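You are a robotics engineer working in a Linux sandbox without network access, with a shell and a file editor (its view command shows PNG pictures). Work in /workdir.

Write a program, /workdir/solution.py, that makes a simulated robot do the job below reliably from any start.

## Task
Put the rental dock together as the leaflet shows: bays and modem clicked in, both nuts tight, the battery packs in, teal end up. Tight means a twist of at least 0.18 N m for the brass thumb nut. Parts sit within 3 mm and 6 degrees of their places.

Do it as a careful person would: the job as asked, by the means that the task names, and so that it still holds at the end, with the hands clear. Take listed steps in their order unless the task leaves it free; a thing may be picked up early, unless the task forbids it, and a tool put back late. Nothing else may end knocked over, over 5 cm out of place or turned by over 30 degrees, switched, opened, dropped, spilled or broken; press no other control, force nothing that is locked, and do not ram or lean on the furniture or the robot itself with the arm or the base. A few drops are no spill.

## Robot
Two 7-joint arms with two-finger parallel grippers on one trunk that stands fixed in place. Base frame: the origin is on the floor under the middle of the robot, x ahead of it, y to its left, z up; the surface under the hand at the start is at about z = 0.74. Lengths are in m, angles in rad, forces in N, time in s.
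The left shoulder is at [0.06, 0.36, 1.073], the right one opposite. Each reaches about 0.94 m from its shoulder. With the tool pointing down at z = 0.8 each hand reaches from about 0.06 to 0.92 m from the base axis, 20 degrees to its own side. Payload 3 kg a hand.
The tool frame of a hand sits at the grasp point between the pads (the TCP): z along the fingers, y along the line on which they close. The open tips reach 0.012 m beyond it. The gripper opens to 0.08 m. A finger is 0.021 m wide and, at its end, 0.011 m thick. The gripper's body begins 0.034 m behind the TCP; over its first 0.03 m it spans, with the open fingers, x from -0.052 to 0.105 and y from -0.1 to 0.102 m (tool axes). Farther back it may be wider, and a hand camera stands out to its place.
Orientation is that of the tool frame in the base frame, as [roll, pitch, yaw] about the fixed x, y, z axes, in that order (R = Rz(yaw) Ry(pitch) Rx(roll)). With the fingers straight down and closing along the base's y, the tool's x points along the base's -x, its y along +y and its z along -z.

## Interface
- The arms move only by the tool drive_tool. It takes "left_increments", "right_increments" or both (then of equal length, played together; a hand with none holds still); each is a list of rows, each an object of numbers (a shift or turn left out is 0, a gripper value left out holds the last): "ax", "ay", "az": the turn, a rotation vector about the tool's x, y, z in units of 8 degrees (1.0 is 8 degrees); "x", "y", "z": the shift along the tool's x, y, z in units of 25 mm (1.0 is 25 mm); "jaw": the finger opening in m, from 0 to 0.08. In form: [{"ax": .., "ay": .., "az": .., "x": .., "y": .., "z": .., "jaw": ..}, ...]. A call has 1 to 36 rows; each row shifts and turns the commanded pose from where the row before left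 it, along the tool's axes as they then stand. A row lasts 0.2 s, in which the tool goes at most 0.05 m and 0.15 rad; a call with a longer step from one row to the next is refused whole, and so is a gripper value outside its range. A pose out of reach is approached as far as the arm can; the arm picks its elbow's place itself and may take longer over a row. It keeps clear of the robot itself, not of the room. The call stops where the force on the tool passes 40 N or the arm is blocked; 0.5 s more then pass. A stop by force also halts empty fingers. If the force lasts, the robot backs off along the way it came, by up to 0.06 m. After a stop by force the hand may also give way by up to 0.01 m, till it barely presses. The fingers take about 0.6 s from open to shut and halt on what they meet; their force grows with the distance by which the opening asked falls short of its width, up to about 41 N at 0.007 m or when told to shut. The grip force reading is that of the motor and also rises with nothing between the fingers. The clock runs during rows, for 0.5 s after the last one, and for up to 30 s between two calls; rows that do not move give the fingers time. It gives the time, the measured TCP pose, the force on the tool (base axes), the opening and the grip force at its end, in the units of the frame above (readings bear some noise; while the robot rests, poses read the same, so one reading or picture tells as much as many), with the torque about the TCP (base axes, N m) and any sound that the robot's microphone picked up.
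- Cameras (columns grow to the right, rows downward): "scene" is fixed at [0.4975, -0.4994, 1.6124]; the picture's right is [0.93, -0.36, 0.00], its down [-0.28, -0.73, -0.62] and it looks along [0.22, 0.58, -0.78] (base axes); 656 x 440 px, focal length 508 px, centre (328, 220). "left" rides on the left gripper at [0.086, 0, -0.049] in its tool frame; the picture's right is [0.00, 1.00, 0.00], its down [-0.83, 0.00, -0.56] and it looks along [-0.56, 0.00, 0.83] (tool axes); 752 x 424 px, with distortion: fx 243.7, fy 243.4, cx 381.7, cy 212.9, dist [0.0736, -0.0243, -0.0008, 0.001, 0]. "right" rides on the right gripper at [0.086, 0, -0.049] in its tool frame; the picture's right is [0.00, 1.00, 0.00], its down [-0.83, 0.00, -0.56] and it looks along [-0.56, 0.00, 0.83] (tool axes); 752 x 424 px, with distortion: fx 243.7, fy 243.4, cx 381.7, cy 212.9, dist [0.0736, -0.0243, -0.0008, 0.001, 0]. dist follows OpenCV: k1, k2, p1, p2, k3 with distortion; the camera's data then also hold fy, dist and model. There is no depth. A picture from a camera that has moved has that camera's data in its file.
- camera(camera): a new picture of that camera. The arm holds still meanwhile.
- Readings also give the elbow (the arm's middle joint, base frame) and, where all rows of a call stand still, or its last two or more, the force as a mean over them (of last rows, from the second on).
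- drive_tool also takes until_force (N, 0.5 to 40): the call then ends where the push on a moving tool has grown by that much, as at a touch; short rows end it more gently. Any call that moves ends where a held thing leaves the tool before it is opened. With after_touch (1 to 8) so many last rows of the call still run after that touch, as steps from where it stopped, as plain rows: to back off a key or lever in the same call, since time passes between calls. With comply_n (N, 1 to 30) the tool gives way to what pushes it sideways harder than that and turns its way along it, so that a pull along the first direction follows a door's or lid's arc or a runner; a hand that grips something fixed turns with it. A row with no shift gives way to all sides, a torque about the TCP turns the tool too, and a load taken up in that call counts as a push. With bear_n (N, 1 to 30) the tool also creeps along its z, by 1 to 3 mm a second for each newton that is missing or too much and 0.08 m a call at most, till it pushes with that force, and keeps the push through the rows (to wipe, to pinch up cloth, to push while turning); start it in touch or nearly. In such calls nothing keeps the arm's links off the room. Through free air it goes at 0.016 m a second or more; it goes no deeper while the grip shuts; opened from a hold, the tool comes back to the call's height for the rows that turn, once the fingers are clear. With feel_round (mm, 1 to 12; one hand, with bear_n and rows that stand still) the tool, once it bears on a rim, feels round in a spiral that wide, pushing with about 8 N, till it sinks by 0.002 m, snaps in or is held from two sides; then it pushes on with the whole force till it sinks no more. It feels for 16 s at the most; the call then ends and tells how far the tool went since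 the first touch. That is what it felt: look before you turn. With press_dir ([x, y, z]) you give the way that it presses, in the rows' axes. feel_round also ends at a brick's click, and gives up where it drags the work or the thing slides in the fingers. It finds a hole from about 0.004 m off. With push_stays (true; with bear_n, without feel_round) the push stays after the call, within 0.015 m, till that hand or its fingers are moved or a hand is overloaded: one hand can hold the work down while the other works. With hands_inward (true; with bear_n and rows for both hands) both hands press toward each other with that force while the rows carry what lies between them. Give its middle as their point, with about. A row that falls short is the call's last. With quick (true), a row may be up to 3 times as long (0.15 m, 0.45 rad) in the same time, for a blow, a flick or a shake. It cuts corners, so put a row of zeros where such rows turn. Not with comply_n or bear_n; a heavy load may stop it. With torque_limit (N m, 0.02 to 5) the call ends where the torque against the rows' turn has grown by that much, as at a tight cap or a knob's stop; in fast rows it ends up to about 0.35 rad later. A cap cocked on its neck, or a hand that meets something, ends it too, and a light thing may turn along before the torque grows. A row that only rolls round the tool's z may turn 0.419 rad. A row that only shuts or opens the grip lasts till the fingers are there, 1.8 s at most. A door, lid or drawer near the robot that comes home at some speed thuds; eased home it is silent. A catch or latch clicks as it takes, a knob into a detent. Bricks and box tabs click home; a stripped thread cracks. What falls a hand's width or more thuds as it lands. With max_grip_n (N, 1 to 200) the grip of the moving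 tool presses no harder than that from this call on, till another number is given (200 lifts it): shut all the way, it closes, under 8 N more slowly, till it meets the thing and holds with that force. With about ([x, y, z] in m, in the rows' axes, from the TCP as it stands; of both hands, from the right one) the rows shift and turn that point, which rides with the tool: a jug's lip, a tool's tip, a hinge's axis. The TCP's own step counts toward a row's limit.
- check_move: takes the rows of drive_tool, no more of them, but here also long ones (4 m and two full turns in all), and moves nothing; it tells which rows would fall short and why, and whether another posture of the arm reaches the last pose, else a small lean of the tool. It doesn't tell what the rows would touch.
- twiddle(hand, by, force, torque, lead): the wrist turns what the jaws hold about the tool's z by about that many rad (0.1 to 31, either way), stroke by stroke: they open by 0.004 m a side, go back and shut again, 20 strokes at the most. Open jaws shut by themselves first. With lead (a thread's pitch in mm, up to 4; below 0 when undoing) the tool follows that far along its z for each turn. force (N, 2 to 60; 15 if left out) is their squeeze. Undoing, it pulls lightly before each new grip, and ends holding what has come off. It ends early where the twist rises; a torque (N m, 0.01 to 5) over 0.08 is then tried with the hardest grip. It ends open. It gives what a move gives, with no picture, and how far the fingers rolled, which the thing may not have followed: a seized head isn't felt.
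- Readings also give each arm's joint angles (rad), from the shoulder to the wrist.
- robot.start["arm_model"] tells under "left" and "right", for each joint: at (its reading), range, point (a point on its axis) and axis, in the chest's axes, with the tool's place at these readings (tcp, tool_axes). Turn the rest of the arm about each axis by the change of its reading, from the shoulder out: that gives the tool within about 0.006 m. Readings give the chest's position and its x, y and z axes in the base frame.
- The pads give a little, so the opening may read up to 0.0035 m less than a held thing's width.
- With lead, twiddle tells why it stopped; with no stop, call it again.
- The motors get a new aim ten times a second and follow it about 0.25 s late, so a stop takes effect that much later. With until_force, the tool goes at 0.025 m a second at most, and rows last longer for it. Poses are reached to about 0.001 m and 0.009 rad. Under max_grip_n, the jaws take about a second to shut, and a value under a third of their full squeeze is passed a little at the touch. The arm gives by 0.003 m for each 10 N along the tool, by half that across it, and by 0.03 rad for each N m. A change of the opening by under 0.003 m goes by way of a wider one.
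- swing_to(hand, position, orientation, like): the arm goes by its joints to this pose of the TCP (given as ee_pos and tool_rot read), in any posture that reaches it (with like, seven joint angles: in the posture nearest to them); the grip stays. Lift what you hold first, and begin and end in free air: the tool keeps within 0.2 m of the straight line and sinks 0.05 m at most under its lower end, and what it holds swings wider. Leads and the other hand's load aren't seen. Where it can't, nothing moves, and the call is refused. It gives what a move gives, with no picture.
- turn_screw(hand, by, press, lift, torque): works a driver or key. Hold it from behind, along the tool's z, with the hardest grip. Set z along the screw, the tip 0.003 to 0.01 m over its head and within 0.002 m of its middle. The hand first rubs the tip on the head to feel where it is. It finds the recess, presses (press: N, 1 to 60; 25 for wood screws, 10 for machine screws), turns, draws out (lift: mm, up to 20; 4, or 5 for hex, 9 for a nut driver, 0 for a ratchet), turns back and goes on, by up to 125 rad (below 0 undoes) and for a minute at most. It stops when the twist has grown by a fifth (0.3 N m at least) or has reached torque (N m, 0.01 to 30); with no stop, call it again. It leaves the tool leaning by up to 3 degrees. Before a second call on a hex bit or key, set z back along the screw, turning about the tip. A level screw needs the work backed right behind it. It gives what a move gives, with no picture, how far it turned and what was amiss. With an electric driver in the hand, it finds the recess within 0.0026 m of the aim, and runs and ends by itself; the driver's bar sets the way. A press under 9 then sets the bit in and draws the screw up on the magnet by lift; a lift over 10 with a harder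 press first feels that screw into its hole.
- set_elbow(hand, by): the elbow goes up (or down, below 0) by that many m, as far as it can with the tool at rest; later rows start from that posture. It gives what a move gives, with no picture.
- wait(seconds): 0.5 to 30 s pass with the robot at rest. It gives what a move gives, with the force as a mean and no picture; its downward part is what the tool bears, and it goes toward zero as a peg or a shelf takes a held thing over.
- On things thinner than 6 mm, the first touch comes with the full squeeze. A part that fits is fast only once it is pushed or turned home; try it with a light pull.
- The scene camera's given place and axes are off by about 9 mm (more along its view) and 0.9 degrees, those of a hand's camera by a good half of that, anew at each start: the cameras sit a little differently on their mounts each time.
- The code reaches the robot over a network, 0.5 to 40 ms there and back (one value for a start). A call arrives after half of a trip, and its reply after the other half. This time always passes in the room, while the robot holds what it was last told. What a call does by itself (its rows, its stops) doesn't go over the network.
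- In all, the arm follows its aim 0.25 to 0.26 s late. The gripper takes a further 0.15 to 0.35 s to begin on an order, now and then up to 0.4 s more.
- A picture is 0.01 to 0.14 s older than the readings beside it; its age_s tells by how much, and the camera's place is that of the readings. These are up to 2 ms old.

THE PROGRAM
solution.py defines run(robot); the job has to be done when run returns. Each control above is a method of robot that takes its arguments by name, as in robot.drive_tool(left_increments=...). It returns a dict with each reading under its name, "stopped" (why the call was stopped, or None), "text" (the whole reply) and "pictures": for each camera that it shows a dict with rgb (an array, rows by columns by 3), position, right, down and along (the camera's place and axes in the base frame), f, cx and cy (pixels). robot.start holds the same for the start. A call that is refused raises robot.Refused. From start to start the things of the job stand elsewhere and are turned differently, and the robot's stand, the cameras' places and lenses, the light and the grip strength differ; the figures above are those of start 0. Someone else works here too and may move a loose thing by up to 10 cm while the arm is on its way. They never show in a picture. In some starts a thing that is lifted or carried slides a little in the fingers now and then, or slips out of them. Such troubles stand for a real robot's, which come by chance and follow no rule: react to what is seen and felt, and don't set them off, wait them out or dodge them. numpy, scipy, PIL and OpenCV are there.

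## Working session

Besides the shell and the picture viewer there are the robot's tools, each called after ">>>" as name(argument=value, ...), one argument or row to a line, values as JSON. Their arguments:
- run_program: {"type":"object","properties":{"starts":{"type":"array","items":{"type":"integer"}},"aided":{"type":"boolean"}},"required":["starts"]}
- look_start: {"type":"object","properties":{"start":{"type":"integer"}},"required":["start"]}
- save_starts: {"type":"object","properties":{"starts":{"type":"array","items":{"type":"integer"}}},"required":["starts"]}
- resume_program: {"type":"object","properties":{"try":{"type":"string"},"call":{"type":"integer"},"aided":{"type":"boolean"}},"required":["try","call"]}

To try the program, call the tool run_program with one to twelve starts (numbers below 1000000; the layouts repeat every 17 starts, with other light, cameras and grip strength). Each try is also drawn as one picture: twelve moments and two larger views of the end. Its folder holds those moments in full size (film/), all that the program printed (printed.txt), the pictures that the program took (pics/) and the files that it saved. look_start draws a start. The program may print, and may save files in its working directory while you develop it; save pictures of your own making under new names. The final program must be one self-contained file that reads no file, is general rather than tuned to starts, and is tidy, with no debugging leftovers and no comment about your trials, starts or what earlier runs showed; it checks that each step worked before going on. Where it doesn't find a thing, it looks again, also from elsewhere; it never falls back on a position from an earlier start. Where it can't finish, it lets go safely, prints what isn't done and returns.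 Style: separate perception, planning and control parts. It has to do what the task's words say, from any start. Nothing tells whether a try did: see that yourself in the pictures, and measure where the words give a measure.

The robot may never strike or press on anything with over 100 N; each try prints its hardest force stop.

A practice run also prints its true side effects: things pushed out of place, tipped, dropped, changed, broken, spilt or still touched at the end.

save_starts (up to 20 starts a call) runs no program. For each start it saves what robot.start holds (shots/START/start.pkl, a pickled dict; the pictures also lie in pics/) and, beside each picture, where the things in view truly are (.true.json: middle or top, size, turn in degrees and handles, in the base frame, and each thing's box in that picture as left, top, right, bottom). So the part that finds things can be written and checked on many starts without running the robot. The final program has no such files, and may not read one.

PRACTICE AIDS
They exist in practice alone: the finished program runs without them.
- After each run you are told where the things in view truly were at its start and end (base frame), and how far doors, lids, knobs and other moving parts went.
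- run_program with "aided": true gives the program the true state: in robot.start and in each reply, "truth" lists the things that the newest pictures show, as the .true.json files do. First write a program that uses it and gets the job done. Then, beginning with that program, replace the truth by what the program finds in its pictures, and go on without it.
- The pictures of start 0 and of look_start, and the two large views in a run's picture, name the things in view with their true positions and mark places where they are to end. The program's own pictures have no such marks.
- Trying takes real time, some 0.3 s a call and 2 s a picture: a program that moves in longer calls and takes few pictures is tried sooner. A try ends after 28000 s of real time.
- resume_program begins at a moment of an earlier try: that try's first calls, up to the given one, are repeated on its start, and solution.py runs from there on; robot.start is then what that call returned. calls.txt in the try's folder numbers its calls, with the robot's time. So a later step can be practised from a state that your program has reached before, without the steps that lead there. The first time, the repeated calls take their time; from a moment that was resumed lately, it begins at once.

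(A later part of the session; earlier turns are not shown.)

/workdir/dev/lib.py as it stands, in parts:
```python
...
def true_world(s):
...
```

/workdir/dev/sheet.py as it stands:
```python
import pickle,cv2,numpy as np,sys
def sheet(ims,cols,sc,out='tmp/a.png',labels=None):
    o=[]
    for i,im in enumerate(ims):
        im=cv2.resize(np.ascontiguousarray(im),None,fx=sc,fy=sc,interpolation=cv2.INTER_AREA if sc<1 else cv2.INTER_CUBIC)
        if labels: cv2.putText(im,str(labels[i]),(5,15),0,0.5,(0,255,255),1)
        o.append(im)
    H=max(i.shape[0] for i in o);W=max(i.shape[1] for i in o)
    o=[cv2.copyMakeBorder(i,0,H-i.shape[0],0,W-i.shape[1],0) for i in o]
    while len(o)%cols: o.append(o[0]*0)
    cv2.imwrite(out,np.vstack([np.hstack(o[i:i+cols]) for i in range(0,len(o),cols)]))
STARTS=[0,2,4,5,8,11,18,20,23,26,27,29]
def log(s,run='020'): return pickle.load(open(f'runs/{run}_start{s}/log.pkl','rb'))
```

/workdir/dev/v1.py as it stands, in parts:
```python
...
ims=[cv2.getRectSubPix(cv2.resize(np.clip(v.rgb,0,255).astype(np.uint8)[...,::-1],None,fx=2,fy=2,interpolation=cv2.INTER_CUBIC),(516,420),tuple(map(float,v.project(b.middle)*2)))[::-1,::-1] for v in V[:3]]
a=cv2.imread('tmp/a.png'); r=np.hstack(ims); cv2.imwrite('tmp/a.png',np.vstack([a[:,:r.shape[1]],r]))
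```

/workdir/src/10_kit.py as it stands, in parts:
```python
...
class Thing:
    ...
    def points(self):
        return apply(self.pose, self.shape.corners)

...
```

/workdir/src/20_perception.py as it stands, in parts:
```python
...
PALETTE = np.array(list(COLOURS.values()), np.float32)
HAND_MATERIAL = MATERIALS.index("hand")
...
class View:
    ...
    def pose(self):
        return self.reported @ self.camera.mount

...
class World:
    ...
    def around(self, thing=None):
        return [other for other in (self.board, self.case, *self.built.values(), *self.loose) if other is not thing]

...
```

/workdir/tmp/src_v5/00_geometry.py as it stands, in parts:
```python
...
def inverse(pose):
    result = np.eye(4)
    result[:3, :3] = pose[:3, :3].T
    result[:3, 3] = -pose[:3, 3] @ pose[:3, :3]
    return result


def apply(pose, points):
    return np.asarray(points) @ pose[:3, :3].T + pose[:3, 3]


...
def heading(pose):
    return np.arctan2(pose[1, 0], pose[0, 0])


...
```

```bash
cd /workdir && cat dev/hook.py && cat mk.py && cat dev/lib.py && cat dev/p1.py && cat dev/ed.py && ls dev runs | head -150
```

```text
# ---------------- dev hook ----------------
import pickle as _pk, time as _tm, traceback as _tb, base64 as _b64
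_S=dict(calls=0,pics=0,truth=[],job=None,log=[],views={},follows=[],states=[],t0=_tm.time())
_SH={'case':CASE,'cover':COVER,'bay':BAY,'modem':MODEM,'nut':NUT,'sign':SIGN,'pack':PACK,'board':BOARD}
_NM={v:k for k,v in _SH.items()}
def _log(*a):
    j=_S['job']; _S['log'].append('%4d %5.0f '%(_S['calls'],j.link.readings['clock'] if j else 0)+' '.join(str(x) for x in a))
def _f(v,n=1): return '('+' '.join('%.*f'%(n,x) for x in v)+')'
def _err(t):
    nm={'modem':'plug'}.get(_NM[t.shape],_NM[t.shape]); c=[x for x in _S['truth'] if x['name'].endswith(nm)]
    if not c: return ''
    x=min(c,key=lambda x:np.linalg.norm(np.array(x['centre'])-t.middle))
    dy=0 if t.shape.round else np.degrees(wrap(heading(t.pose)-np.radians(x['yaw']+90),np.pi if t.shape.half_turn else 2*np.pi))
    return 'err%s y%.0f tilt%.1f/%s'%(_f((t.middle-x['centre'])*1e3),dy,np.degrees(tilt(t.pose)),x['tilt'])
class _Robot:
    def __init__(s,r): s.r=r; s.start=r.start; s.Refused=r.Refused
    def __getattr__(s,n):
        def f(**k):
            try: rep=getattr(s.r,n)(**k)
            except s.r.Refused as e: _log('REFUSED',n,e); raise
            _S['calls']+=1
            if n=='camera': _S['pics']+=1; _S['truth']=rep.get('truth',[])
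            elif n=='check_move':
                if 'every row is in' not in rep['text']: _log('check',rep['text'][:200])
            else:
                h='left' if 'left_increments' in k else 'right'; heard=[l for l in rep['text'].split('\n') if 'heard' in l]
                if 'feel_round' in k: _log('   FEEL',[l for l in rep['text'].split('\n') if not l.startswith(('left_','right_','chest','clock'))])
                if rep['stopped'] or heard or k.get('until_force',6)!=6 or 'bear_n' in k or k.get('torque_limit')==0.06: _log('  ',n[:5],h[0],' '.join('%s=%s'%(a[:5],b) for a,b in k.items() if 'incr' not in a and a!='press_dir'),_f(rep[h+'_ee_pos'],4),'F',_f(rep[h+'_wrist_force']),'T%.2f'%rep[h+'_ft_torque'][2],'w',rep[h+'_width'],(rep['stopped'] or '')[:130].replace('stopped in ','').split(';')[0].replace(' (left hand)','').replace(' (right hand)','').replace('the force on the tool changed by as much as was asked','touch'),*heard)
            return rep
        return f
def _wrap(cls,name,before=None,after=None):
    g=getattr(cls,name)
    def f(self,*a,**k):
        c=before(self,*a,**k) if before else None
        try: r=g(self,*a,**k)
        except Trouble as e:
            if not getattr(e,'seen',0): _log('TROUBLE in',name,e); e.seen=1
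            raise
        if after: after(self,r,c,*a,**k)
        return r
    setattr(cls,name,f)
def _snap(w): return dict(board=w.board.pose,case=w.case.pose,loose=[(_NM[t.shape],t.pose) for t in w.loose],built={k:(_NM[t.shape],t.pose) for k,t in w.built.items()})
def _view(s,v,c,pic):
    v.id=len(_S['views']); v.tool=s.pose
    _S['views'][v.id]=dict(side=s.side,pic=_S['pics'],data={k:x for k,x in pic.items() if k!='rgb'},tool=s.pose,opening=s.opening,gain=s.camera.gain,truth=_S['truth'])
_wrap(Arm,'view',after=_view)
def _fb(w,t,views,spread=(RESTING,),frame=None): return dict(world=_snap(w),index=w.around().index(t),views=[v.id for v in views],spread=spread,frame=frame,before=t.pose,calls=_S['calls'])
def _fa(w,r,c,t,views,spread=(RESTING,),frame=None):
    c.update(ok=r,after=t.pose); _S['follows'].append(c); g=[t,*w.built.values()] if t is w.case else [t]
    a=agreement(g,views,[o for o in w.around() if o not in g]); m=t.shape.middle
    _log('   follow#%d'%(len(_S['follows'])-1),_NM[t.shape],'held' if frame is not None else '','ok' if r else 'LOST','%.2f/%d'%(a[0]/max(a[1],1),a[1]),'d',_f((apply(t.pose,m)-apply(c['before'],m))*1e3),_f(np.degrees(rotation_between(c['before'],t.pose))),_err(t))
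_wrap(World,'follow',_fb,_fa)
def _sa(w,r,c,views):
    _S['follows'].append(dict(stock=True,world=c[1],views=[v.id for v in views]))
    _log('stock#%d'%(len(_S['follows'])-1),len(views),'views %.0fs'%(_tm.time()-c[0]),'missing',[p.name for p in w.missing()])
    tr=_S['truth']; _S['truth']=[x for v in views for x in _S['views'][v.id]['truth']]
    for t in [w.case]+w.loose:
        if t not in c[2]: _log('      ',_NM[t.shape],_f(t.middle,3),'%.2f'%share([t],views,w.around(t)),_err(t))
    _S['truth']=tr
_wrap(World,'take_stock',lambda w,v:(_tm.time(),_snap(w),list(w.loose)),_sa)
_wrap(World,'spot_case',lambda *a:_tm.time(),lambda w,r,c,v:_log('spot',r,r and _err(w.case),'%.0fs'%(_tm.time()-c)))
_wrap(World,'calibrate',None,lambda w,r,c,v,v2:_log('calib',r,_err(w.case),_f([share([w.case],[x for x in v if x.camera is a.camera],[]) for a in _S['job'].arms.values()],2)))
def _adv(j,step,*a):
    _S['states'].append(dict(calls=_S['calls'],step=step.name,world=_snap(j.world),mounts={h:(a.camera.mount,a.camera.gain) for h,a in j.arms.items()},done=[s.name for s in j.done])); _log('==',step.name,'state',len(_S['states'])-1,'real %.0f'%(_tm.time()-_S['t0']))
_wrap(Job,'advance',_adv)
def _ch(j,r,c,step):
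    t,d=r; _log('plan',t.side,'direct' if d else 'RELAY to '+_f(t.goal[:3,3],3),'from',_f(t.thing.middle,3),'w%.0f o%.0f lean %.1f/%.1f yaw %.1f/%.1f'%(t.grasp.width*1e3,t.grasp.opening*1e3,lean(t.thing.pose@t.grasp.closing),lean(t.goal@t.grasp.holding),hand_yaw(t.side,t.thing.pose@t.grasp.closing),hand_yaw(t.side,t.goal@t.grasp.holding)),'cost %.2f %.0fs'%(t.grasp.cost,_tm.time()-c))
_wrap(Job,'choose',lambda *a:_tm.time(),_ch)
_wrap(Job,'inspect',None,lambda j,r,c,*a:_log('   inspect',_f(np.array(r)*1e3)))
_wrap(Arm,'take',None,lambda a,r,c,*x:_log('   took',a.opening,a.reading('grasp_force')))
_wrap(Arm,'screw',lambda a,s,h:_log('   screw',a.side,len(s),'lean %.1f h %.1f'%(lean(s[0]),h*1e3)),lambda a,r,c,*x:_log('   twist',r))
_wrap(Job,'hunt',lambda j,place=None:_log('hunt',place))
for _n in ('pick','insert','set_down','tighten','free_hands','survey','leave'): _wrap(Job,_n)
_wrap(Job,'__init__',None,lambda j,r,c,robot:_S.update(job=j))
def _restore(w,s):
    w.board=Thing(BOARD,s['board']); w.case=Thing(CASE,s['case']); w.loose=[Thing(_SH[n],p) for n,p in s['loose']]; w.built={k:Thing(_SH[n],p) for k,(n,p) in s['built'].items()}
_run=run
_RESUME=None; _STOP=None
def run(robot):
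    global STEPS
    if _RESUME:
        st=_pk.loads(_b64.b64decode(_RESUME)); STEPS=[s for s in STEPS if s.name not in st['done']]; _S['calls']=st['calls']
        def survey(j):
            _restore(j.world,st['world'])
            for h,a in j.arms.items(): a.camera.mount,a.camera.gain=st['mounts'][h]
        Job.survey=survey
    if _STOP: STEPS=STEPS[:[s.name for s in STEPS].index(_STOP)+1]
    try: _run(_Robot(robot))
    except Exception: _log(_tb.format_exc()); raise
    finally:
        _log('end real %.0f'%(_tm.time()-_S['t0']))
        open('dev.txt','w').write('\n'.join(_S['log'])+'\n')
        _pk.dump(dict(views=_S['views'],follows=_S['follows'],states=_S['states'],mounts={h:a.camera.mount for h,a in _S['job'].arms.items()}),open('dev.pkl','wb'))
import sys,glob,pickle,base64
# mk.py final | dev [stop=NAME] [resume=RUNDIR:STATE] [extra=FILE]
s=''.join(open(f).read() for f in sorted(glob.glob('/workdir/src/*.py')))
o=dict(a.split('=') for a in sys.argv[2:])
if sys.argv[1]=='dev':
    s+=open('/workdir/dev/hook.py').read()
    if 'stop' in o: s+='_STOP=%r\n'%o['stop']
    if 'resume' in o:
        d,k=o['resume'].split(':'); st=pickle.load(open(f'/workdir/runs/{d}/dev.pkl','rb'))['states'][int(k)]
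        s+='_RESUME=%r\n'%base64.b64encode(pickle.dumps(st)); print('resume at call',st['calls'],st['step'])
    if 'extra' in o: s+=open(o['extra']).read()
open('/workdir/solution.py','w').write(s); exec(compile(s,'solution.py','exec'),{})
import glob,pickle,sys,time,os
for f in sorted(glob.glob('/workdir/src/[0-4]*.py')): exec(compile(open(f).read(),f,'exec'))
sys.path.insert(0,'/workdir/dev')
from sheet import sheet,STARTS,log
np.set_printoptions(suppress=True,linewidth=200,precision=2)
def toolpose(r,h):
    T=shift(r[h+'_ee_pos']); T[:3,:3]=Rotation.from_euler('xyz',r[h+'_tool_rot']).as_matrix(); return T
def mkview(e,cams):
    h=e[1]; v=View(e[2]['pictures'][h],cams[h],[Thing(finger_shape(e[3][h+'_width'],1.5),toolpose(e[3],h))]); v.hand=h; v.name=e[0]; v.truth=e[2].get('truth'); v.tool=toolpose(e[3],h); return v
def vec(T): return np.r_[T[:3,3]*1e3,np.degrees(Rotation.from_matrix(T[:3,:3]).as_rotvec())]
def overlay(v,things,others=(),sc=2,crop=None,match=True):
    im=cv2.resize((255*(np.clip(v.rgb,0,255)/255)**0.8).astype(np.uint8)[...,::-1],None,fx=sc,fy=sc,interpolation=cv2.INTER_CUBIC)
    allp=[]
    for t in things:
        l=outline(t,v,[o for o in list(things)+list(others) if o is not t]); o,f=find_edges(v,l,2); allp+=list(l.pixels)
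        for p,ok in zip(l.pixels,f&(abs(o)<1)): cv2.circle(im,tuple(int(x) for x in np.round(((p+0.5)*sc-0.5)*4)),5,(0,255,0) if ok else (0,0,255),-1,cv2.LINE_AA,2)
    if crop:
        if not allp: allp=[v.project(things[0].middle)]
        c=(np.min(allp,0)+np.max(allp,0))/2*sc; im=cv2.getRectSubPix(im,crop,(round(c[0])+.5,round(c[1])+.5))
    return im[::-1,::-1]
def tru(T,name): return [t for t in T if name in t['name']]
from scipy.spatial import cKDTree
def edge_points(shape,pose,eye):
    edges=shape.edges
    to_eye = unit(apply(inverse(pose), eye) - edges.point)
    corner = edges.first + edges.second
    a,b = dot(edges.first, to_eye) > 0, dot(edges.second, to_eye) > 0
    across = unit(np.cross(edges.along, to_eye)); across[dot(across, corner) < 0] *= -1
    return apply(pose, edges.point + edges.radius[:, None] * np.where((a&b)[:,None], unit(corner), across))
def measure(mk,P,groups,free,pspread=(1,1,1,1,1,1),vsig=None,iters=5,reach=2,sig=1.0,verbose=True):
    """groups: list of (thing, views, others). per-group pose, optional per-view pose, shared shape params"""
    P=dict(P); P0=dict(P); keys=list(free); K=len(keys)
    for it in range(iters):
        S=mk(P); Sd=[mk({**P,k:P[k]+1e-4}) for k in keys]; sg=[1]*K
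        for i,k in enumerate(keys):
            if len(Sd[i].edges.point)!=len(S.edges.point): Sd[i]=mk({**P,k:P[k]-1e-4}); sg[i]=-1
        H=np.eye(K)/sig**2; g=-np.array([P[k]-P0[k] for k in keys])/sig**2; back=[]; allr=[]
        for thing,views,others in groups:
            thing.shape=S; n=6+(6*len(views) if vsig is not None else 0); A=[];B=[];r=[]
            for j,v in enumerate(views):
                l=outline(thing,v,others); o,f=find_edges(v,l,reach)
                if not f.any(): continue
                pts,px,nn,o=l.points[f],l.pixels[f],l.normals[f],o[f]; eye=v.pose[:3,3]; nn=nn/dot(nn,nn)[:,None]
                E=edge_points(S,thing.pose,eye); idx=cKDTree(E).query(pts)[1]
                G=np.stack([dot(v.project(pts+1e-5*a)-px,nn)/1e-5 for a in (X,Y,Z)],-1)
                A.append(np.stack([dot(G,edge_points(s,thing.pose,eye)[idx]-E[idx])/1e-4*q for s,q in zip(Sd,sg)],-1) if K else np.zeros((len(o),0)))
                b=np.zeros((len(o),n)); b[:,:3]=G*1e-3; b[:,3:6]=np.cross(pts-thing.middle,G)*np.pi/180
                if vsig is not None:
                    R=v.pose[:3,:3]; b[:,6+6*j:9+6*j]=-G@R*1e-3; b[:,9+6*j:12+6*j]=-np.cross(pts-eye,G)@R*np.pi/180
                B.append(b); r.append(o)
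            if not r: back.append(None); continue
            A=np.vstack(A);B=np.vstack(B);r=np.concatenate(r); w=1/(1+(r/(0.45*reach))**2)**2; allr.append(r)
            pri=np.r_[np.array(pspread,float)**-2,np.tile(np.array(vsig,float)**-2,len(views)) if vsig is not None else []]
            x0=np.r_[np.zeros(6),np.concatenate([getattr(v,'dev',np.zeros(6)) for v in views]) if vsig is not None else []]
            C=np.linalg.inv(B.T@(B*w[:,None])+np.diag(pri)); AB=A.T@(B*w[:,None]); gb=B.T@(w*r)-pri*x0
            H+=A.T@(A*w[:,None])-AB@C@AB.T; g+=A.T@(w*r)-AB@C@gb; back.append((C,AB,gb))
        d=np.linalg.solve(H,g) if K else np.zeros(0)
        for k,x in zip(keys,d): P[k]+=x
        sc=np.array([1e-3]*3+[np.pi/180]*3)
        for (thing,views,others),bk in zip(groups,back):
            if bk is None: continue
            C,AB,gb=bk; x=C@(gb-AB.T@d); m=shift(thing.middle)
            thing.pose=m@nudge(x[:6]*sc)@inverse(m)@thing.pose
            if vsig is not None:
                for j,v in enumerate(views):
                    v.dev=getattr(v,'dev',np.zeros(6))+x[6+6*j:12+6*j]; v.reported=v.reported@nudge(x[6+6*j:12+6*j]*sc)
        r=np.concatenate(allr)
        if verbose: print(it,len(r),'median',np.median(abs(r)).round(3),'<1px',(abs(r)<1).mean().round(3))
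    if verbose: print({k:round(float(P[k]),2) for k in keys})
    for g_ in groups: g_[0].shape=mk(P)
    return P
def dataset(starts=STARTS,run='020'):
    M=pickle.load(open('/workdir/tmp/mounts.pkl','rb')); D={}
    for s in starts:
        L=log(s,run); cams={h:Camera() for h in ('left','right')}
        for h in cams: cams[h].mount=M[s][h]
        V=[mkview(e,cams) for e in L[1:] if e[1]!='scene']
        T=L[0][2]['truth']; c=tru(T,'case')[0]['centre']
        D[s]=dict(V=V,cams=cams,T=T,true=shift([c[0],c[1],0.748]),L=L)
    return D
def bundle(mk,P,groups,free,pspread=(1,1,1,1,1,1),vsig=(.2,.2,.2,.03,.03,.03),isig=(3,3,3,3,.02),iters=5,reach=2,sig=1.0,verbose=True):
    """like measure but with per camera mount + intrinsics"""
    P=dict(P); P0=dict(P); keys=list(free); K=len(keys); sc=np.array([1e-3]*3+[np.pi/180]*3)
    for it in range(iters):
        S=mk(P); Sd=[mk({**P,k:P[k]+1e-4}) for k in keys]; sg=[1]*K
        for i,k in enumerate(keys):
            if len(Sd[i].edges.point)!=len(S.edges.point): Sd[i]=mk({**P,k:P[k]-1e-4}); sg[i]=-1
        H=np.eye(K)/sig**2; g=-np.array([P[k]-P0[k] for k in keys])/sig**2; back=[]; allr=[]
        for thing,views,others in groups:
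            cams=list(dict.fromkeys(v.camera for v in views))
            thing.shape=S; n=6+6*len(views)+11*len(cams); A=[];B=[];r=[]; c0=6+6*len(views)
            for j,v in enumerate(views):
                l=outline(thing,v,others); o,f=find_edges(v,l,reach)
                if not f.any(): continue
                pts,px,nn,o=l.points[f],l.pixels[f],l.normals[f],o[f]; eye=v.pose[:3,3]; nn=nn/dot(nn,nn)[:,None]
                E=edge_points(S,thing.pose,eye); idx=cKDTree(E).query(pts)[1]
                G=np.stack([dot(v.project(pts+1e-5*a)-px,nn)/1e-5 for a in (X,Y,Z)],-1)
                A.append(np.stack([dot(G,edge_points(s,thing.pose,eye)[idx]-E[idx])/1e-4*q for s,q in zip(Sd,sg)],-1) if K else np.zeros((len(o),0)))
                b=np.zeros((len(o),n)); b[:,:3]=G*1e-3; b[:,3:6]=np.cross(pts-thing.middle,G)*np.pi/180
                R=v.pose[:3,:3]; b[:,6+6*j:9+6*j]=-G@R*1e-3; b[:,9+6*j:12+6*j]=-np.cross(pts-eye,G)@R*np.pi/180
                k=c0+11*cams.index(v.camera); b[:,k:k+6]=b[:,6+6*j:12+6*j]
                u=(px-v.centre)/v.focal
                b[:,k+6]=dot(u,nn); b[:,k+7]=u[:,1]*nn[:,1]*0.01; b[:,k+8:k+10]=nn; b[:,k+10]=dot(u,nn)*dot(u,u)*v.focal[0]
                B.append(b); r.append(o)
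            A=np.vstack(A);B=np.vstack(B);r=np.concatenate(r); w=1/(1+(r/(0.45*reach))**2)**2; allr.append(r)
            pri=np.r_[np.array(pspread,float)**-2,np.tile(np.array(vsig,float)**-2,len(views)),np.tile(np.r_[[10]*3,[1]*3,isig]**-2.,len(cams))]
            x0=np.r_[np.zeros(6),np.concatenate([getattr(v,'dev',np.zeros(6)) for v in views]),np.concatenate([np.r_[np.zeros(6),getattr(c,'dev',np.zeros(5))] for c in cams])]
            C=np.linalg.inv(B.T@(B*w[:,None])+np.diag(pri)); AB=A.T@(B*w[:,None]); gb=B.T@(w*r)-pri*x0
            H+=A.T@(A*w[:,None])-AB@C@AB.T; g+=A.T@(w*r)-AB@C@gb; back.append((C,AB,gb,cams,c0))
        d=np.linalg.solve(H,g) if K else np.zeros(0)
        for k,x in zip(keys,d): P[k]+=x
        for (thing,views,others),bk in zip(groups,back):
            C,AB,gb,cams,c0=bk; x=C@(gb-AB.T@d); m=shift(thing.middle)
            thing.pose=m@nudge(x[:6]*sc)@inverse(m)@thing.pose
            for j,v in enumerate(views):
                v.dev=getattr(v,'dev',np.zeros(6))+x[6+6*j:12+6*j]; v.reported=v.reported@nudge(x[6+6*j:12+6*j]*sc)
                y=x[c0+11*cams.index(v.camera):][6:11]; v.focal=v.focal+y[0]+[0,0.01*y[1]]; v.centre=v.centre+y[2:4]; v.distortion=v.distortion+[y[4],0,0,0,0]
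            for j,c in enumerate(cams):
                y=x[c0+11*j:][:11]; c.mount=c.mount@nudge(y[:6]*sc); c.dev=getattr(c,'dev',np.zeros(5))+y[6:]
        r=np.concatenate(allr)
        if verbose and it in(0,iters-1): print(it,len(r),'median',np.median(abs(r)).round(3),'<1px',(abs(r)<1).mean().round(3))
    if verbose: print({k:round(float(P[k]),2) for k in keys})
    for g_ in groups: g_[0].shape=mk(P)
    return P
def truth_things(d,S):
    out={}
    off=d.get('off',np.zeros(3))
    for t in d['T']:
        k=[k for k in ('case','cover','bay','plug','nut','sign','pack') if k in t['name']]
        if not k: continue
        k={'plug':'modem'}.get(k[0],k[0]); sh=S[k]
        c=np.array(t['centre'],float); 
        th=Thing(sh,shift([c[0],c[1],t['foot_top_z'][0]]+off)@turn(Z*np.radians(t['yaw']+90))); th.tilt=t['tilt']
        out.setdefault(k,[]).append(th)
    out['board']=[Thing(S['board'],d['true']@shift(off))]
    return out
def shapes(): return {k:globals()[k.upper()] for k in ('case','cover','bay','modem','nut','sign','pack','board')}
def scenes(D,S):
    for d in D.values():
        case=Thing(S['case'],d['true'].copy()); refine(case,d['V'],[],np.array([.002,.002,.002,1e-4,1e-4,.01]),(2,2))
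        d['off']=(case.pose-d['true'])[:3,3]*[1,1,0]; d['th']=truth_things(d,S); d['all']=sum(d['th'].values(),[])
def near(d,t,dist=0.33): return [v for v in d['V'] if np.linalg.norm(v.pose[:3,3]-t.middle)<dist and v.contains(v.project(t.middle),10)]
import json
NAMES={'case':CASE,'cover':COVER,'bay':BAY,'plug':MODEM,'nut':NUT,'sign':SIGN,'pack':PACK}
def true_world(s):
    th={}
    for c in ['scene','left','right']:
        for t in json.load(open(f'/workdir/shots/{s%17}/pics/000_{c}.true.json'))['things']: th[(t['name'],tuple(t['centre']))]=t
    w=World()
    for t in th.values():
        k=t['name'].split()[-1]
        if k not in NAMES: continue
        part=NAMES[k]; c=t['centre']; z=t['foot_top_z'][0]
        x=Thing(part,shift([c[0],c[1],z if part is not COVER else 0.758])@turn(Z*np.radians(t['yaw']+90)))
        if part is NUT and t['tilt']>10:
            x.pose=shift(c)@turn(Z*np.radians(t['yaw']+90))@turn(Y*np.radians(t['tilt']))@shift(-part.middle)
        if part is CASE: w.case=x; w.board=Thing(BOARD,x.pose)
        else: w.loose.append(x)
    return w
SH={'case':CASE,'cover':COVER,'bay':BAY,'modem':MODEM,'nut':NUT,'sign':SIGN,'pack':PACK,'board':BOARD}
class Run:
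    def __init__(s,name):
        s.dir=f'/workdir/runs/{name}'; s.d=pickle.load(open(s.dir+'/dev.pkl','rb'))
        s.files=[f for f in sorted(glob.glob(s.dir+'/pics/*.png'),key=lambda f:int(os.path.basename(f).split('_')[0])) if not os.path.basename(f).startswith('000')]
        s.cams={h:Camera() for h in SHOULDERS}
        for h in s.cams: s.cams[h].mount=s.d['mounts'][h]
    def view(s,i):
        e=s.d['views'][i]; f=s.files[e['pic']-1] if e['pic'] else f"{s.dir}/pics/000_{e['side']}.png"
        assert e['side'] in f,(f,e['side'])
        s.cams[e['side']].gain=e['gain']
        v=View(dict(e['data'],rgb=cv2.imread(f)[...,::-1]),s.cams[e['side']],[Thing(finger_shape(e['opening'],1.5),e['tool'])]); v.truth=e['truth']; v.tool=e['tool']; v.file=f; v.side=e['side']
        return v
    def world(s,x):
        w=World(); w.board=Thing(BOARD,x['board']); w.case=Thing(CASE,x['case']); w.loose=[Thing(SH[n],p) for n,p in x['loose']]; w.built={k:Thing(SH[n],p) for k,(n,p) in x['built'].items()}; return w
    def follow(s,k):
        c=s.d['follows'][k]; w=s.world(c['world']); return w,(w.around()[c['index']] if 'index' in c else None),[s.view(i) for i in c['views']],c

def fitted(R,k):
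    w,t,V,c=R.follow(k); g=[t,*w.built.values()] if t is w.case else [t]; ch=c['after']@inverse(t.pose)
    for x in g: x.pose=ch@x.pose
    return w,t,V,c
def edge_stats(groups,reach=3,minn=30):
    st={}
    for t,V,O in groups:
        e=t.shape.edges
        for v in V:
            l=outline(t,v,O)
            if not len(l.points): continue
            o,f=find_edges(v,l,reach); eye=v.pose[:3,3]; idx=cKDTree(edge_points(t.shape,t.pose,eye)).query(l.points)[1]
            _,faces=edge_aspect(e,apply(inverse(t.pose),eye)); mm=o*np.linalg.norm(l.normals,axis=1)*np.linalg.norm(l.points-eye,axis=1)/v.focal[0]*1e3
            for i,oo,ff,m in zip(idx,o,f,mm):
                c=t.shape.corners[i]*1e3; s=e.solid[i]; a=abs(e.along[i]).argmax(); d=e.first[i]+e.second[i]
                if t.shape.rounds[s]: key=(MATERIALS[t.shape.materials[s]],'r%.1f'%((t.shape.highs-t.shape.lows)[s,0]*500),'side' if a==2 else 'z%.1f'%c[2],int(faces[i]))
                else: key=(MATERIALS[t.shape.materials[s]],'xyz'[a],' '.join('%s%.1f%s'%('xyz'[b],abs(c[b]),'+' if d[b]*c[b]>0 else '-') for b in range(3) if b!=a),int(faces[i]))
                st.setdefault(key,[]).append((ff,ff and abs(oo)<1.2,m))
    for k in sorted(st):
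        a=np.array(st[k],float)
        if len(a)>=minn: print(*k,'n',len(a),'found %.2f ok %.2f'%(a[:,0].mean(),a[:,1].mean()),'off',np.percentile(a[a[:,0]>0,2],[25,50,75]) if a[:,0].any() else '')
def ortho(v,w,z,x0,x1,y0,y1,s,tick=20):
    xx,yy=np.meshgrid(np.arange(x1,x0,-1/s),np.arange(y1,y0,-1/s),indexing='ij')
    P=apply(w.board.pose,np.dstack([xx,yy,xx*0+z])*MM)
    im=cv2.remap(v.rgb,v.project(P).astype(np.float32),None,cv2.INTER_CUBIC).clip(0,255).astype(np.uint8)[...,::-1].copy()
    for x in range(x0//tick*tick,x1,tick): cv2.putText(im,str(x),(0,int((x1-x)*s)),0,0.35,(0,0,255)); cv2.line(im,(0,int((x1-x)*s)),(30,int((x1-x)*s)),(0,0,255))
    for y in range(y0//tick*tick,y1,tick): cv2.putText(im,str(y),(int((y1-y)*s),10),0,0.35,(0,0,255)); cv2.line(im,(int((y1-y)*s),0),(int((y1-y)*s),20),(0,0,255))
    return im
exec(open('dev/lib.py').read())
for s in [int(a) for a in sys.argv[1:]]:
    w=true_world(s); side='left'; line=''
    for step in STEPS[:7]:
        for k in range(3):
            t0=time.time()
            r=next(plans(w,step,{h:0.1*(h!=side) for h in SHOULDERS}),None)
            if r is None: line+=' | %s NONE'%step.name; break
            t,direct=r; side=t.side
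            pk,pl=t.thing.pose@t.grasp.closing,t.goal@t.grasp.holding
            line+='|%s %s w%.0f l%.1f/%.1f'%(step.name[:3] if direct else 'RELAY(%.2f %.2f)'%tuple(t.goal[:2,3]),side[0],t.grasp.width*1e3,lean(pk),lean(pl))+(' SKEW' if t.grasp.closing is not t.grasp.holding and not np.allclose(t.grasp.closing,t.grasp.holding) else '')
            if time.time()-t0>3: line+=' %.0fs'%(time.time()-t0)
            t.thing.pose=t.goal
            if direct:
                w.loose.remove(t.thing); w.built[step.name]=t.thing
                if step.part is NUT: line+=' '+str([(a[0],len(b),round(float(lean(b[0])),1)) for a,b in strokes(Terrain.of(w,t.thing),t.goal,0.034)[:2]])
                break
    print(s,line)
K,P,L,C,J=['/workdir/src/'+x for x in ('10_kit.py','20_perception.py','30_planning.py','40_control.py','50_job.py')]
G,H='/workdir/src/00_geometry.py','/workdir/dev/hook.py'
def sub(f,a,b):
    s=open(f).read(); assert s.count(a)==1,(f,s.count(a),a); open(f,'w').write(s.replace(a,b))
def between_(f,a,b,new):
    """replace from the start of a up to (not including) b"""
    s=open(f).read(); assert s.count(a)==1,(f,s.count(a),a); i=s.index(a); j=s.index(b,i+1) if b else len(s); open(f,'w').write(s[:i]+new+s[j:])
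dev:
ba.py
base.py
brief.py
e1.py
e10.py
e11.py
e12.py
e13.py
e14.py
e15.py
e16.py
e17.py
e18.py
e19.py
e2.py
e20.py
e21.py
e22.py
e23.py
e24.py
e3.py
e4.py
e5.py
e6.py
e7.py
e8.py
e9.py
ed.py
f1.py
hook.py
last.sh
lib.py
m1.py
m2.py
m3.py
meas.py
mont.py
ortho.py
p1.py
p2.py
raw.py
shapes.py
sheet.py
show.py
t1.py
t2.py
t3.py
t4.py
t5.py
t6.py
t7.py
t8.py
v1.py
v2.py
v3.py
x1.py

runs:
002_start1
003_start0
004_start0
005_start0
006_start0
007_start0
008_start0
009_start0
010_start0
011_start0
012_start0
013_start0
014_start0
015_start0
016_start0
017_start0
018_start0
018_start1
018_start10
018_start11
018_start2
018_start3
018_start4
018_start5
018_start6
018_start7
018_start8
018_start9
019_start3
020_start0
020_start11
020_start18
020_start2
020_start20
020_start23
020_start26
020_start27
020_start29
020_start4
020_start5
020_start8
021_start1
022_start9
023_start1
023_start10
023_start3
023_start7
024_start7
025_start7
026_start34
026_start36
026_start38
026_start39
026_start40
026_start42
026_start43
026_start45
026_start46
026_start47
026_start48
026_start49
```

View /workdir/start0/pics/000_scene.png

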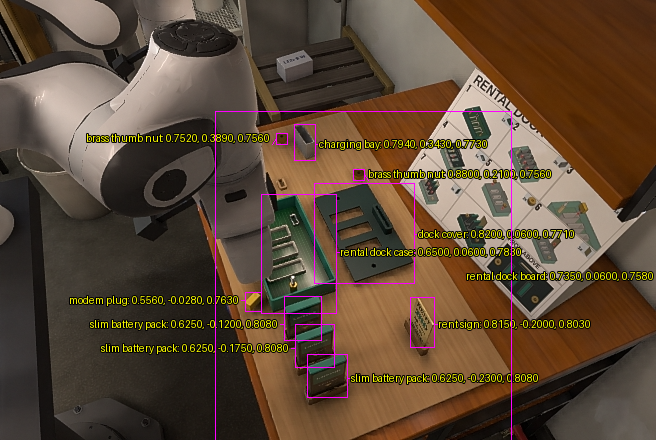

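```bash
cd /workdir && for s in 34 36 39 43 48 49 ; do echo "== $s"; cat runs/026_start$s/printed.txt | head -20; done; ls runs/026_start34; cat dev/brief.py; python dev/p1.py 0 1 2 3 4 5 6 7 8 9 10 11 12 13 14 15 16
```

```text
== 34
bay 3: the bay slipped out of the fingers
nut 1: the nut slipped out of the fingers
nut 1: something has changed round the nut
nut 1: the nut slipped out of the fingers
The dock is put together.
== 36
bay 1: the bay slipped out of the fingers
bay 3: the fingers did not close well on the bay
bay 3: the fingers did not close well on the bay
bay 3: the fingers did not close well on the bay
bay 3: the fingers did not close well on the bay
bay 3: the fingers did not close well on the bay
bay 3: the fingers did not close well on the bay
bay 3: the fingers did not close well on the bay
bay 3: the fingers did not close well on the bay
Stopped: the bay 3 could not be fitted
Not done: bay 3, modem, cover, nut 1, nut 2, sign, pack 1, pack 2, pack 3
== 39
bay 2: the bay slipped out of the fingers
cover: the cover slipped out of the fingers
The dock is put together.
== 43
bay 3: something has changed round the bay
modem: the modem slipped out of the fingers
nut 2: the nut slipped out of the fingers
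nut 2: the hand touched something on its way to the nut
nut 2: the hand touched something on its way to the nut
nut 2: the hand touched something on its way to the nut
nut 2: the hand touched something on its way to the nut
nut 2: the hand touched something on its way to the nut
nut 2: the hand touched something on its way to the nut
nut 2: the hand touched something on its way to the nut
Stopped: the nut 2 could not be fitted
Not done: nut 2, sign, pack 1, pack 2, pack 3
== 48
cover: the cover slipped out of the fingers
The dock is put together.
== 49
bay 1: the bay slipped out of the fingers
bay 2: the bay slipped out of the fingers
bay 2: something has changed round the bay
bay 2: no hand can get at a bay
bay 2: no hand can get at a bay
bay 2: no hand can get at a bay
bay 2: no hand can get at a bay
bay 2: no hand can get at a bay
bay 2: no hand can get at a bay
Stopped: the bay 2 could not be fitted
Not done: bay 2, bay 3, modem, cover, nut 1, nut 2, sign, pack 1, pack 2, pack 3
calls.txt
dev.pkl
dev.txt
film
film.png
pics
printed.txt
solution.py
# brief.py RUN [from to] : condensed log
import sys,re
L=open(f'/workdir/runs/{sys.argv[1]}/dev.txt').read().splitlines()
a,b=(int(sys.argv[2]),int(sys.argv[3])) if len(sys.argv)>2 else (0,10**9); full=len(sys.argv)>2
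for l in L:
    l=re.sub(' +',' ',l).strip()
    try: n=int(l.split()[0])
    except: print(l); continue
    if not a<=n<=b: continue
    if not full:
        if 'follow#' in l:
            sh=float(re.search(r' (\d\.\d\d)/',l)[1]); e=re.search(r'err\(([^)]*)\)',l); d=re.search(r' d \(([^)]*)\)',l)
            em=max(abs(float(x)) for x in e[1].split()) if e else 0; dm=max(abs(float(x)) for x in d[1].split())
            if sh>0.52 and em<2.6 and dm<4 and 'LOST' not in l: continue
        elif re.search(r'drive . (until|bear|torq)',l) and 'heard' not in l or 'heard: snap' in l or ' took ' in l or ' screw ' in l or ' spot ' in l or ' plan ' in l and 'direct' in l or ' == ' in l: continue
        elif re.match(r'\d+ \d+ (case|cover|bay|nut|modem|pack|sign) \(',l):
            e=re.search(r'err\(([^)]*)\)',l)
            if e and max(abs(float(x)) for x in e[1].split())<2 and float(l.split(') ')[1].split()[0])>0.65 and 'tilt0.0' in l: continue
        l=re.sub(r'FEEL .*touch: ','FEEL ',l)
    print(l[:170])
0 |bay l w23 l0.0/0.0|bay l w23 l0.0/0.0|bay l w23 l0.0/0.0|RELAY(0.61 0.28) l w14 l0.3/0.3 SKEW 4s|mod l w30 l0.0/0.0|cov l w71 l0.4/0.4|nut l w26 l0.0/0.0 [('l', 17, 0.0), ('r', 17, 0.0)]|nut l w26 l0.3/0.3 [('l', 13, 0.3), ('r', 13, 0.3)]
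1 |bay l w23 l0.0/0.0|bay l w23 l0.0/0.0|bay l w70 l0.2/0.2|mod l w30 l0.0/0.0|cov r w71 l0.0/0.0|nut l w26 l0.1/0.1 [('l', 17, 0.0), ('r', 17, 0.0)]|nut l w26 l0.2/0.2 [('r', 13, 0.3), ('l', 12, 0.3)]
2 |bay l w23 l0.0/0.0|bay l w23 l0.0/0.0|bay l w70 l0.4/0.4 SKEW|mod l w30 l0.3/0.3 SKEW|cov r w71 l0.1/0.1|nut l w26 l0.1/0.1 [('l', 17, 0.0), ('r', 17, 0.0)]|nut l w26 l1.1/0.5 [('r', 13, 0.3), ('r', 5, 0.3)]
3 |bay l w23 l0.0/0.0|bay l w23 l0.0/0.0|bay l w70 l0.3/0.3 SKEW|mod l w30 l0.0/0.0|cov r w71 l0.5/0.5|nut r w26 l0.0/0.0 [('l', 17, 0.0), ('r', 17, 0.0)]|nut l w26 l0.0/0.0 [('r', 13, 0.3), ('l', 12, 0.3)]
4 |bay l w23 l0.0/0.0|bay l w23 l0.0/0.0|bay l w23 l0.0/0.0|mod l w30 l0.0/0.0|RELAY(0.79 -0.07) l w19 l0.4/0.4|cov r w71 l0.3/0.3|nut r w26 l0.0/0.0 [('l', 17, 0.0), ('r', 17, 0.0)]|nut r w26 l0.0/0.0 [('r', 12, 0.3), ('l', 11, 0.3)]
5 |bay l w23 l0.0/0.0|bay l w23 l0.0/0.0|bay l w23 l0.4/0.4|mod l w30 l0.0/0.0|RELAY(0.86 -0.04) r w19 l0.5/0.5|RELAY(0.84 -0.06) r w19 l0.4/0.4|cov r w71 l0.6/0.6|nut l w26 l0.0/0.0 [('l', 17, 0.0), ('r', 17, 0.0)]|nut l w26 l0.1/0.1 [('r', 13, 0.3), ('l', 9, 0.3)]
6 |bay l w23 l0.0/0.0|bay l w23 l0.0/0.0|bay l w23 l0.0/0.0|mod l w30 l0.0/0.0|cov r w71 l0.1/0.1|nut l w26 l0.0/0.0 [('l', 17, 0.0), ('r', 17, 0.0)]|nut l w26 l0.2/0.2 [('r', 13, 0.3), ('l', 12, 0.3)]
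7 |bay l w23 l0.0/0.0|bay l w23 l0.0/0.0|bay l w70 l0.1/0.1|mod l w30 l0.1/0.1|cov l w71 l0.4/0.4|nut l w26 l0.0/0.0 [('l', 17, 0.0), ('r', 17, 0.0)]|nut l w26 l0.0/0.0 [('l', 13, 0.3), ('r', 13, 0.3)]
8 |bay l w23 l0.0/0.0|bay l w23 l0.0/0.0|bay l w23 l0.1/0.1|mod l w30 l0.1/0.1 SKEW|cov r w71 l0.4/0.4|nut r w26 l0.0/0.0 [('l', 17, 0.0), ('r', 17, 0.0)]|nut r w26 l0.0/0.0 [('r', 13, 0.3), ('r', 4, 0.0)]
9 |bay l w23 l0.0/0.0|bay l w23 l0.0/0.0|bay l w23 l0.2/0.2|mod l w30 l0.0/0.0|cov r w71 l0.5/0.5|nut l w26 l0.0/0.0 [('l', 17, 0.0), ('r', 17, 0.0)]|nut l w26 l0.0/0.0 [('r', 13, 0.3), ('l', 12, 0.3)]
10 |bay l w23 l0.0/0.0|bay l w23 l0.0/0.0|bay l w23 l0.0/0.0|mod l w30 l0.0/0.0|cov l w71 l0.4/0.4|nut l w26 l0.0/0.0 [('l', 17, 0.0), ('r', 17, 0.0)]|nut l w26 l0.4/0.4 [('l', 13, 0.3), ('r', 13, 0.3)]
11 |bay l w23 l0.0/0.0|bay l w23 l0.0/0.0|bay l w23 l0.0/0.0|mod l w30 l0.0/0.0|cov l w71 l0.1/0.1|nut l w26 l0.0/0.0 [('l', 17, 0.0), ('r', 17, 0.0)]|nut l w26 l0.8/0.1 [('r', 13, 0.3), ('l', 12, 0.3)]
12 |bay l w23 l0.0/0.0|bay l w23 l0.0/0.0|bay l w23 l0.0/0.0|mod l w30 l0.1/0.1 SKEW|RELAY(0.86 0.20) l w71 l0.4/0.4|cov l w71 l0.1/0.1|nut l w26 l0.0/0.0 [('l', 17, 0.0), ('r', 17, 0.0)]|nut l w26 l0.1/0.1 [('r', 13, 0.3), ('l', 9, 0.3)]
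13 |bay l w23 l0.0/0.0|bay l w23 l0.0/0.0|bay l w23 l0.0/0.0|mod l w30 l0.0/0.0|cov r w71 l0.5/0.5|nut r w26 l0.2/0.2 [('l', 17, 0.0), ('r', 17, 0.0)]|nut l w26 l0.0/0.0 [('r', 13, 0.3), ('l', 12, 0.3)]
14 |bay l w23 l0.0/0.0|bay l w23 l0.0/0.0|bay l w23 l0.0/0.0|mod l w30 l0.0/0.0|RELAY(0.81 -0.04) r w19 l0.5/0.5|cov r w71 l0.4/0.4|nut r w26 l0.0/0.0 [('l', 17, 0.0), ('r', 17, 0.0)]|nut l w26 l0.1/0.1 [('r', 13, 0.3), ('l', 12, 0.3)]
15 |bay l w23 l0.0/0.0|bay l w23 l0.0/0.0|bay l w23 l0.0/0.0|mod r w30 l0.3/0.3 SKEW|cov r w71 l0.1/0.1|nut r w26 l0.0/0.0 [('l', 17, 0.0), ('r', 17, 0.0)]|nut l w26 l0.3/0.3 [('r', 12, 0.3), ('l', 11, 0.3)]
16 |bay l w23 l0.0/0.0|bay l w23 l0.0/0.0|bay l w70 l0.1/0.1|mod l w30 l0.3/0.3|cov l w71 l0.2/0.2|nut l w26 l0.0/0.0 [('l', 17, 0.0), ('r', 17, 0.0)]|nut l w26 l0.0/0.0 [('r', 13, 0.3), ('l', 12, 0.3)]
```

```bash
cd /workdir && cat > dev/top.py <<'EOF'
def topview(w,s=1.0,extra=(),x0=-150,x1=300,y0=-400,y1=400):
    im=np.full((int((x1-x0)*s),int((y1-y0)*s),3),255,np.uint8); B=inverse(w.board.pose)
    def px(p):
        q=apply(B,p)*1e3; return np.round(np.c_[(y1-q[:,1])*s,(x1-q[:,0])*s]).astype(np.int32)
    P=[(t.points[t.shape.edges.solid==k],t.shape.materials[k]) for t in [*w.around(),*extra] for k in set(t.shape.edges.solid)]
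    for p,m in sorted(P,key=lambda x:x[0][:,2].max()):
        c=tuple(int(x) for x in PALETTE[m][::-1]); h=cv2.convexHull(px(p))
        if m==HAND_MATERIAL: cv2.polylines(im,[h],True,(255,0,0)); continue
        cv2.fillConvexPoly(im,h,c); cv2.polylines(im,[h],True,tuple(int(0.6*x) for x in c))
    return im
EOF
cat > dev/e25.py <<'EOF'
exec(open('dev/lib.py').read()); exec(open('dev/top.py').read())
ims=[]
for s in range(17):
    w=true_world(s); im=topview(w,0.62).copy(); cv2.putText(im,'%d (%.2f %.2f) %.0f'%(s,*w.case.pose[:2,3],np.degrees(heading(w.case.pose))),(250,15),0,0.5,(0,0,255)); ims.append(im)
ims+= [ims[0]*0]*3
cv2.imwrite('tmp/a.png',np.vstack([np.hstack(ims[i:i+4]) for i in range(0,20,4)]))
EOF
python dev/e25.py
```

```text
(no output)
```

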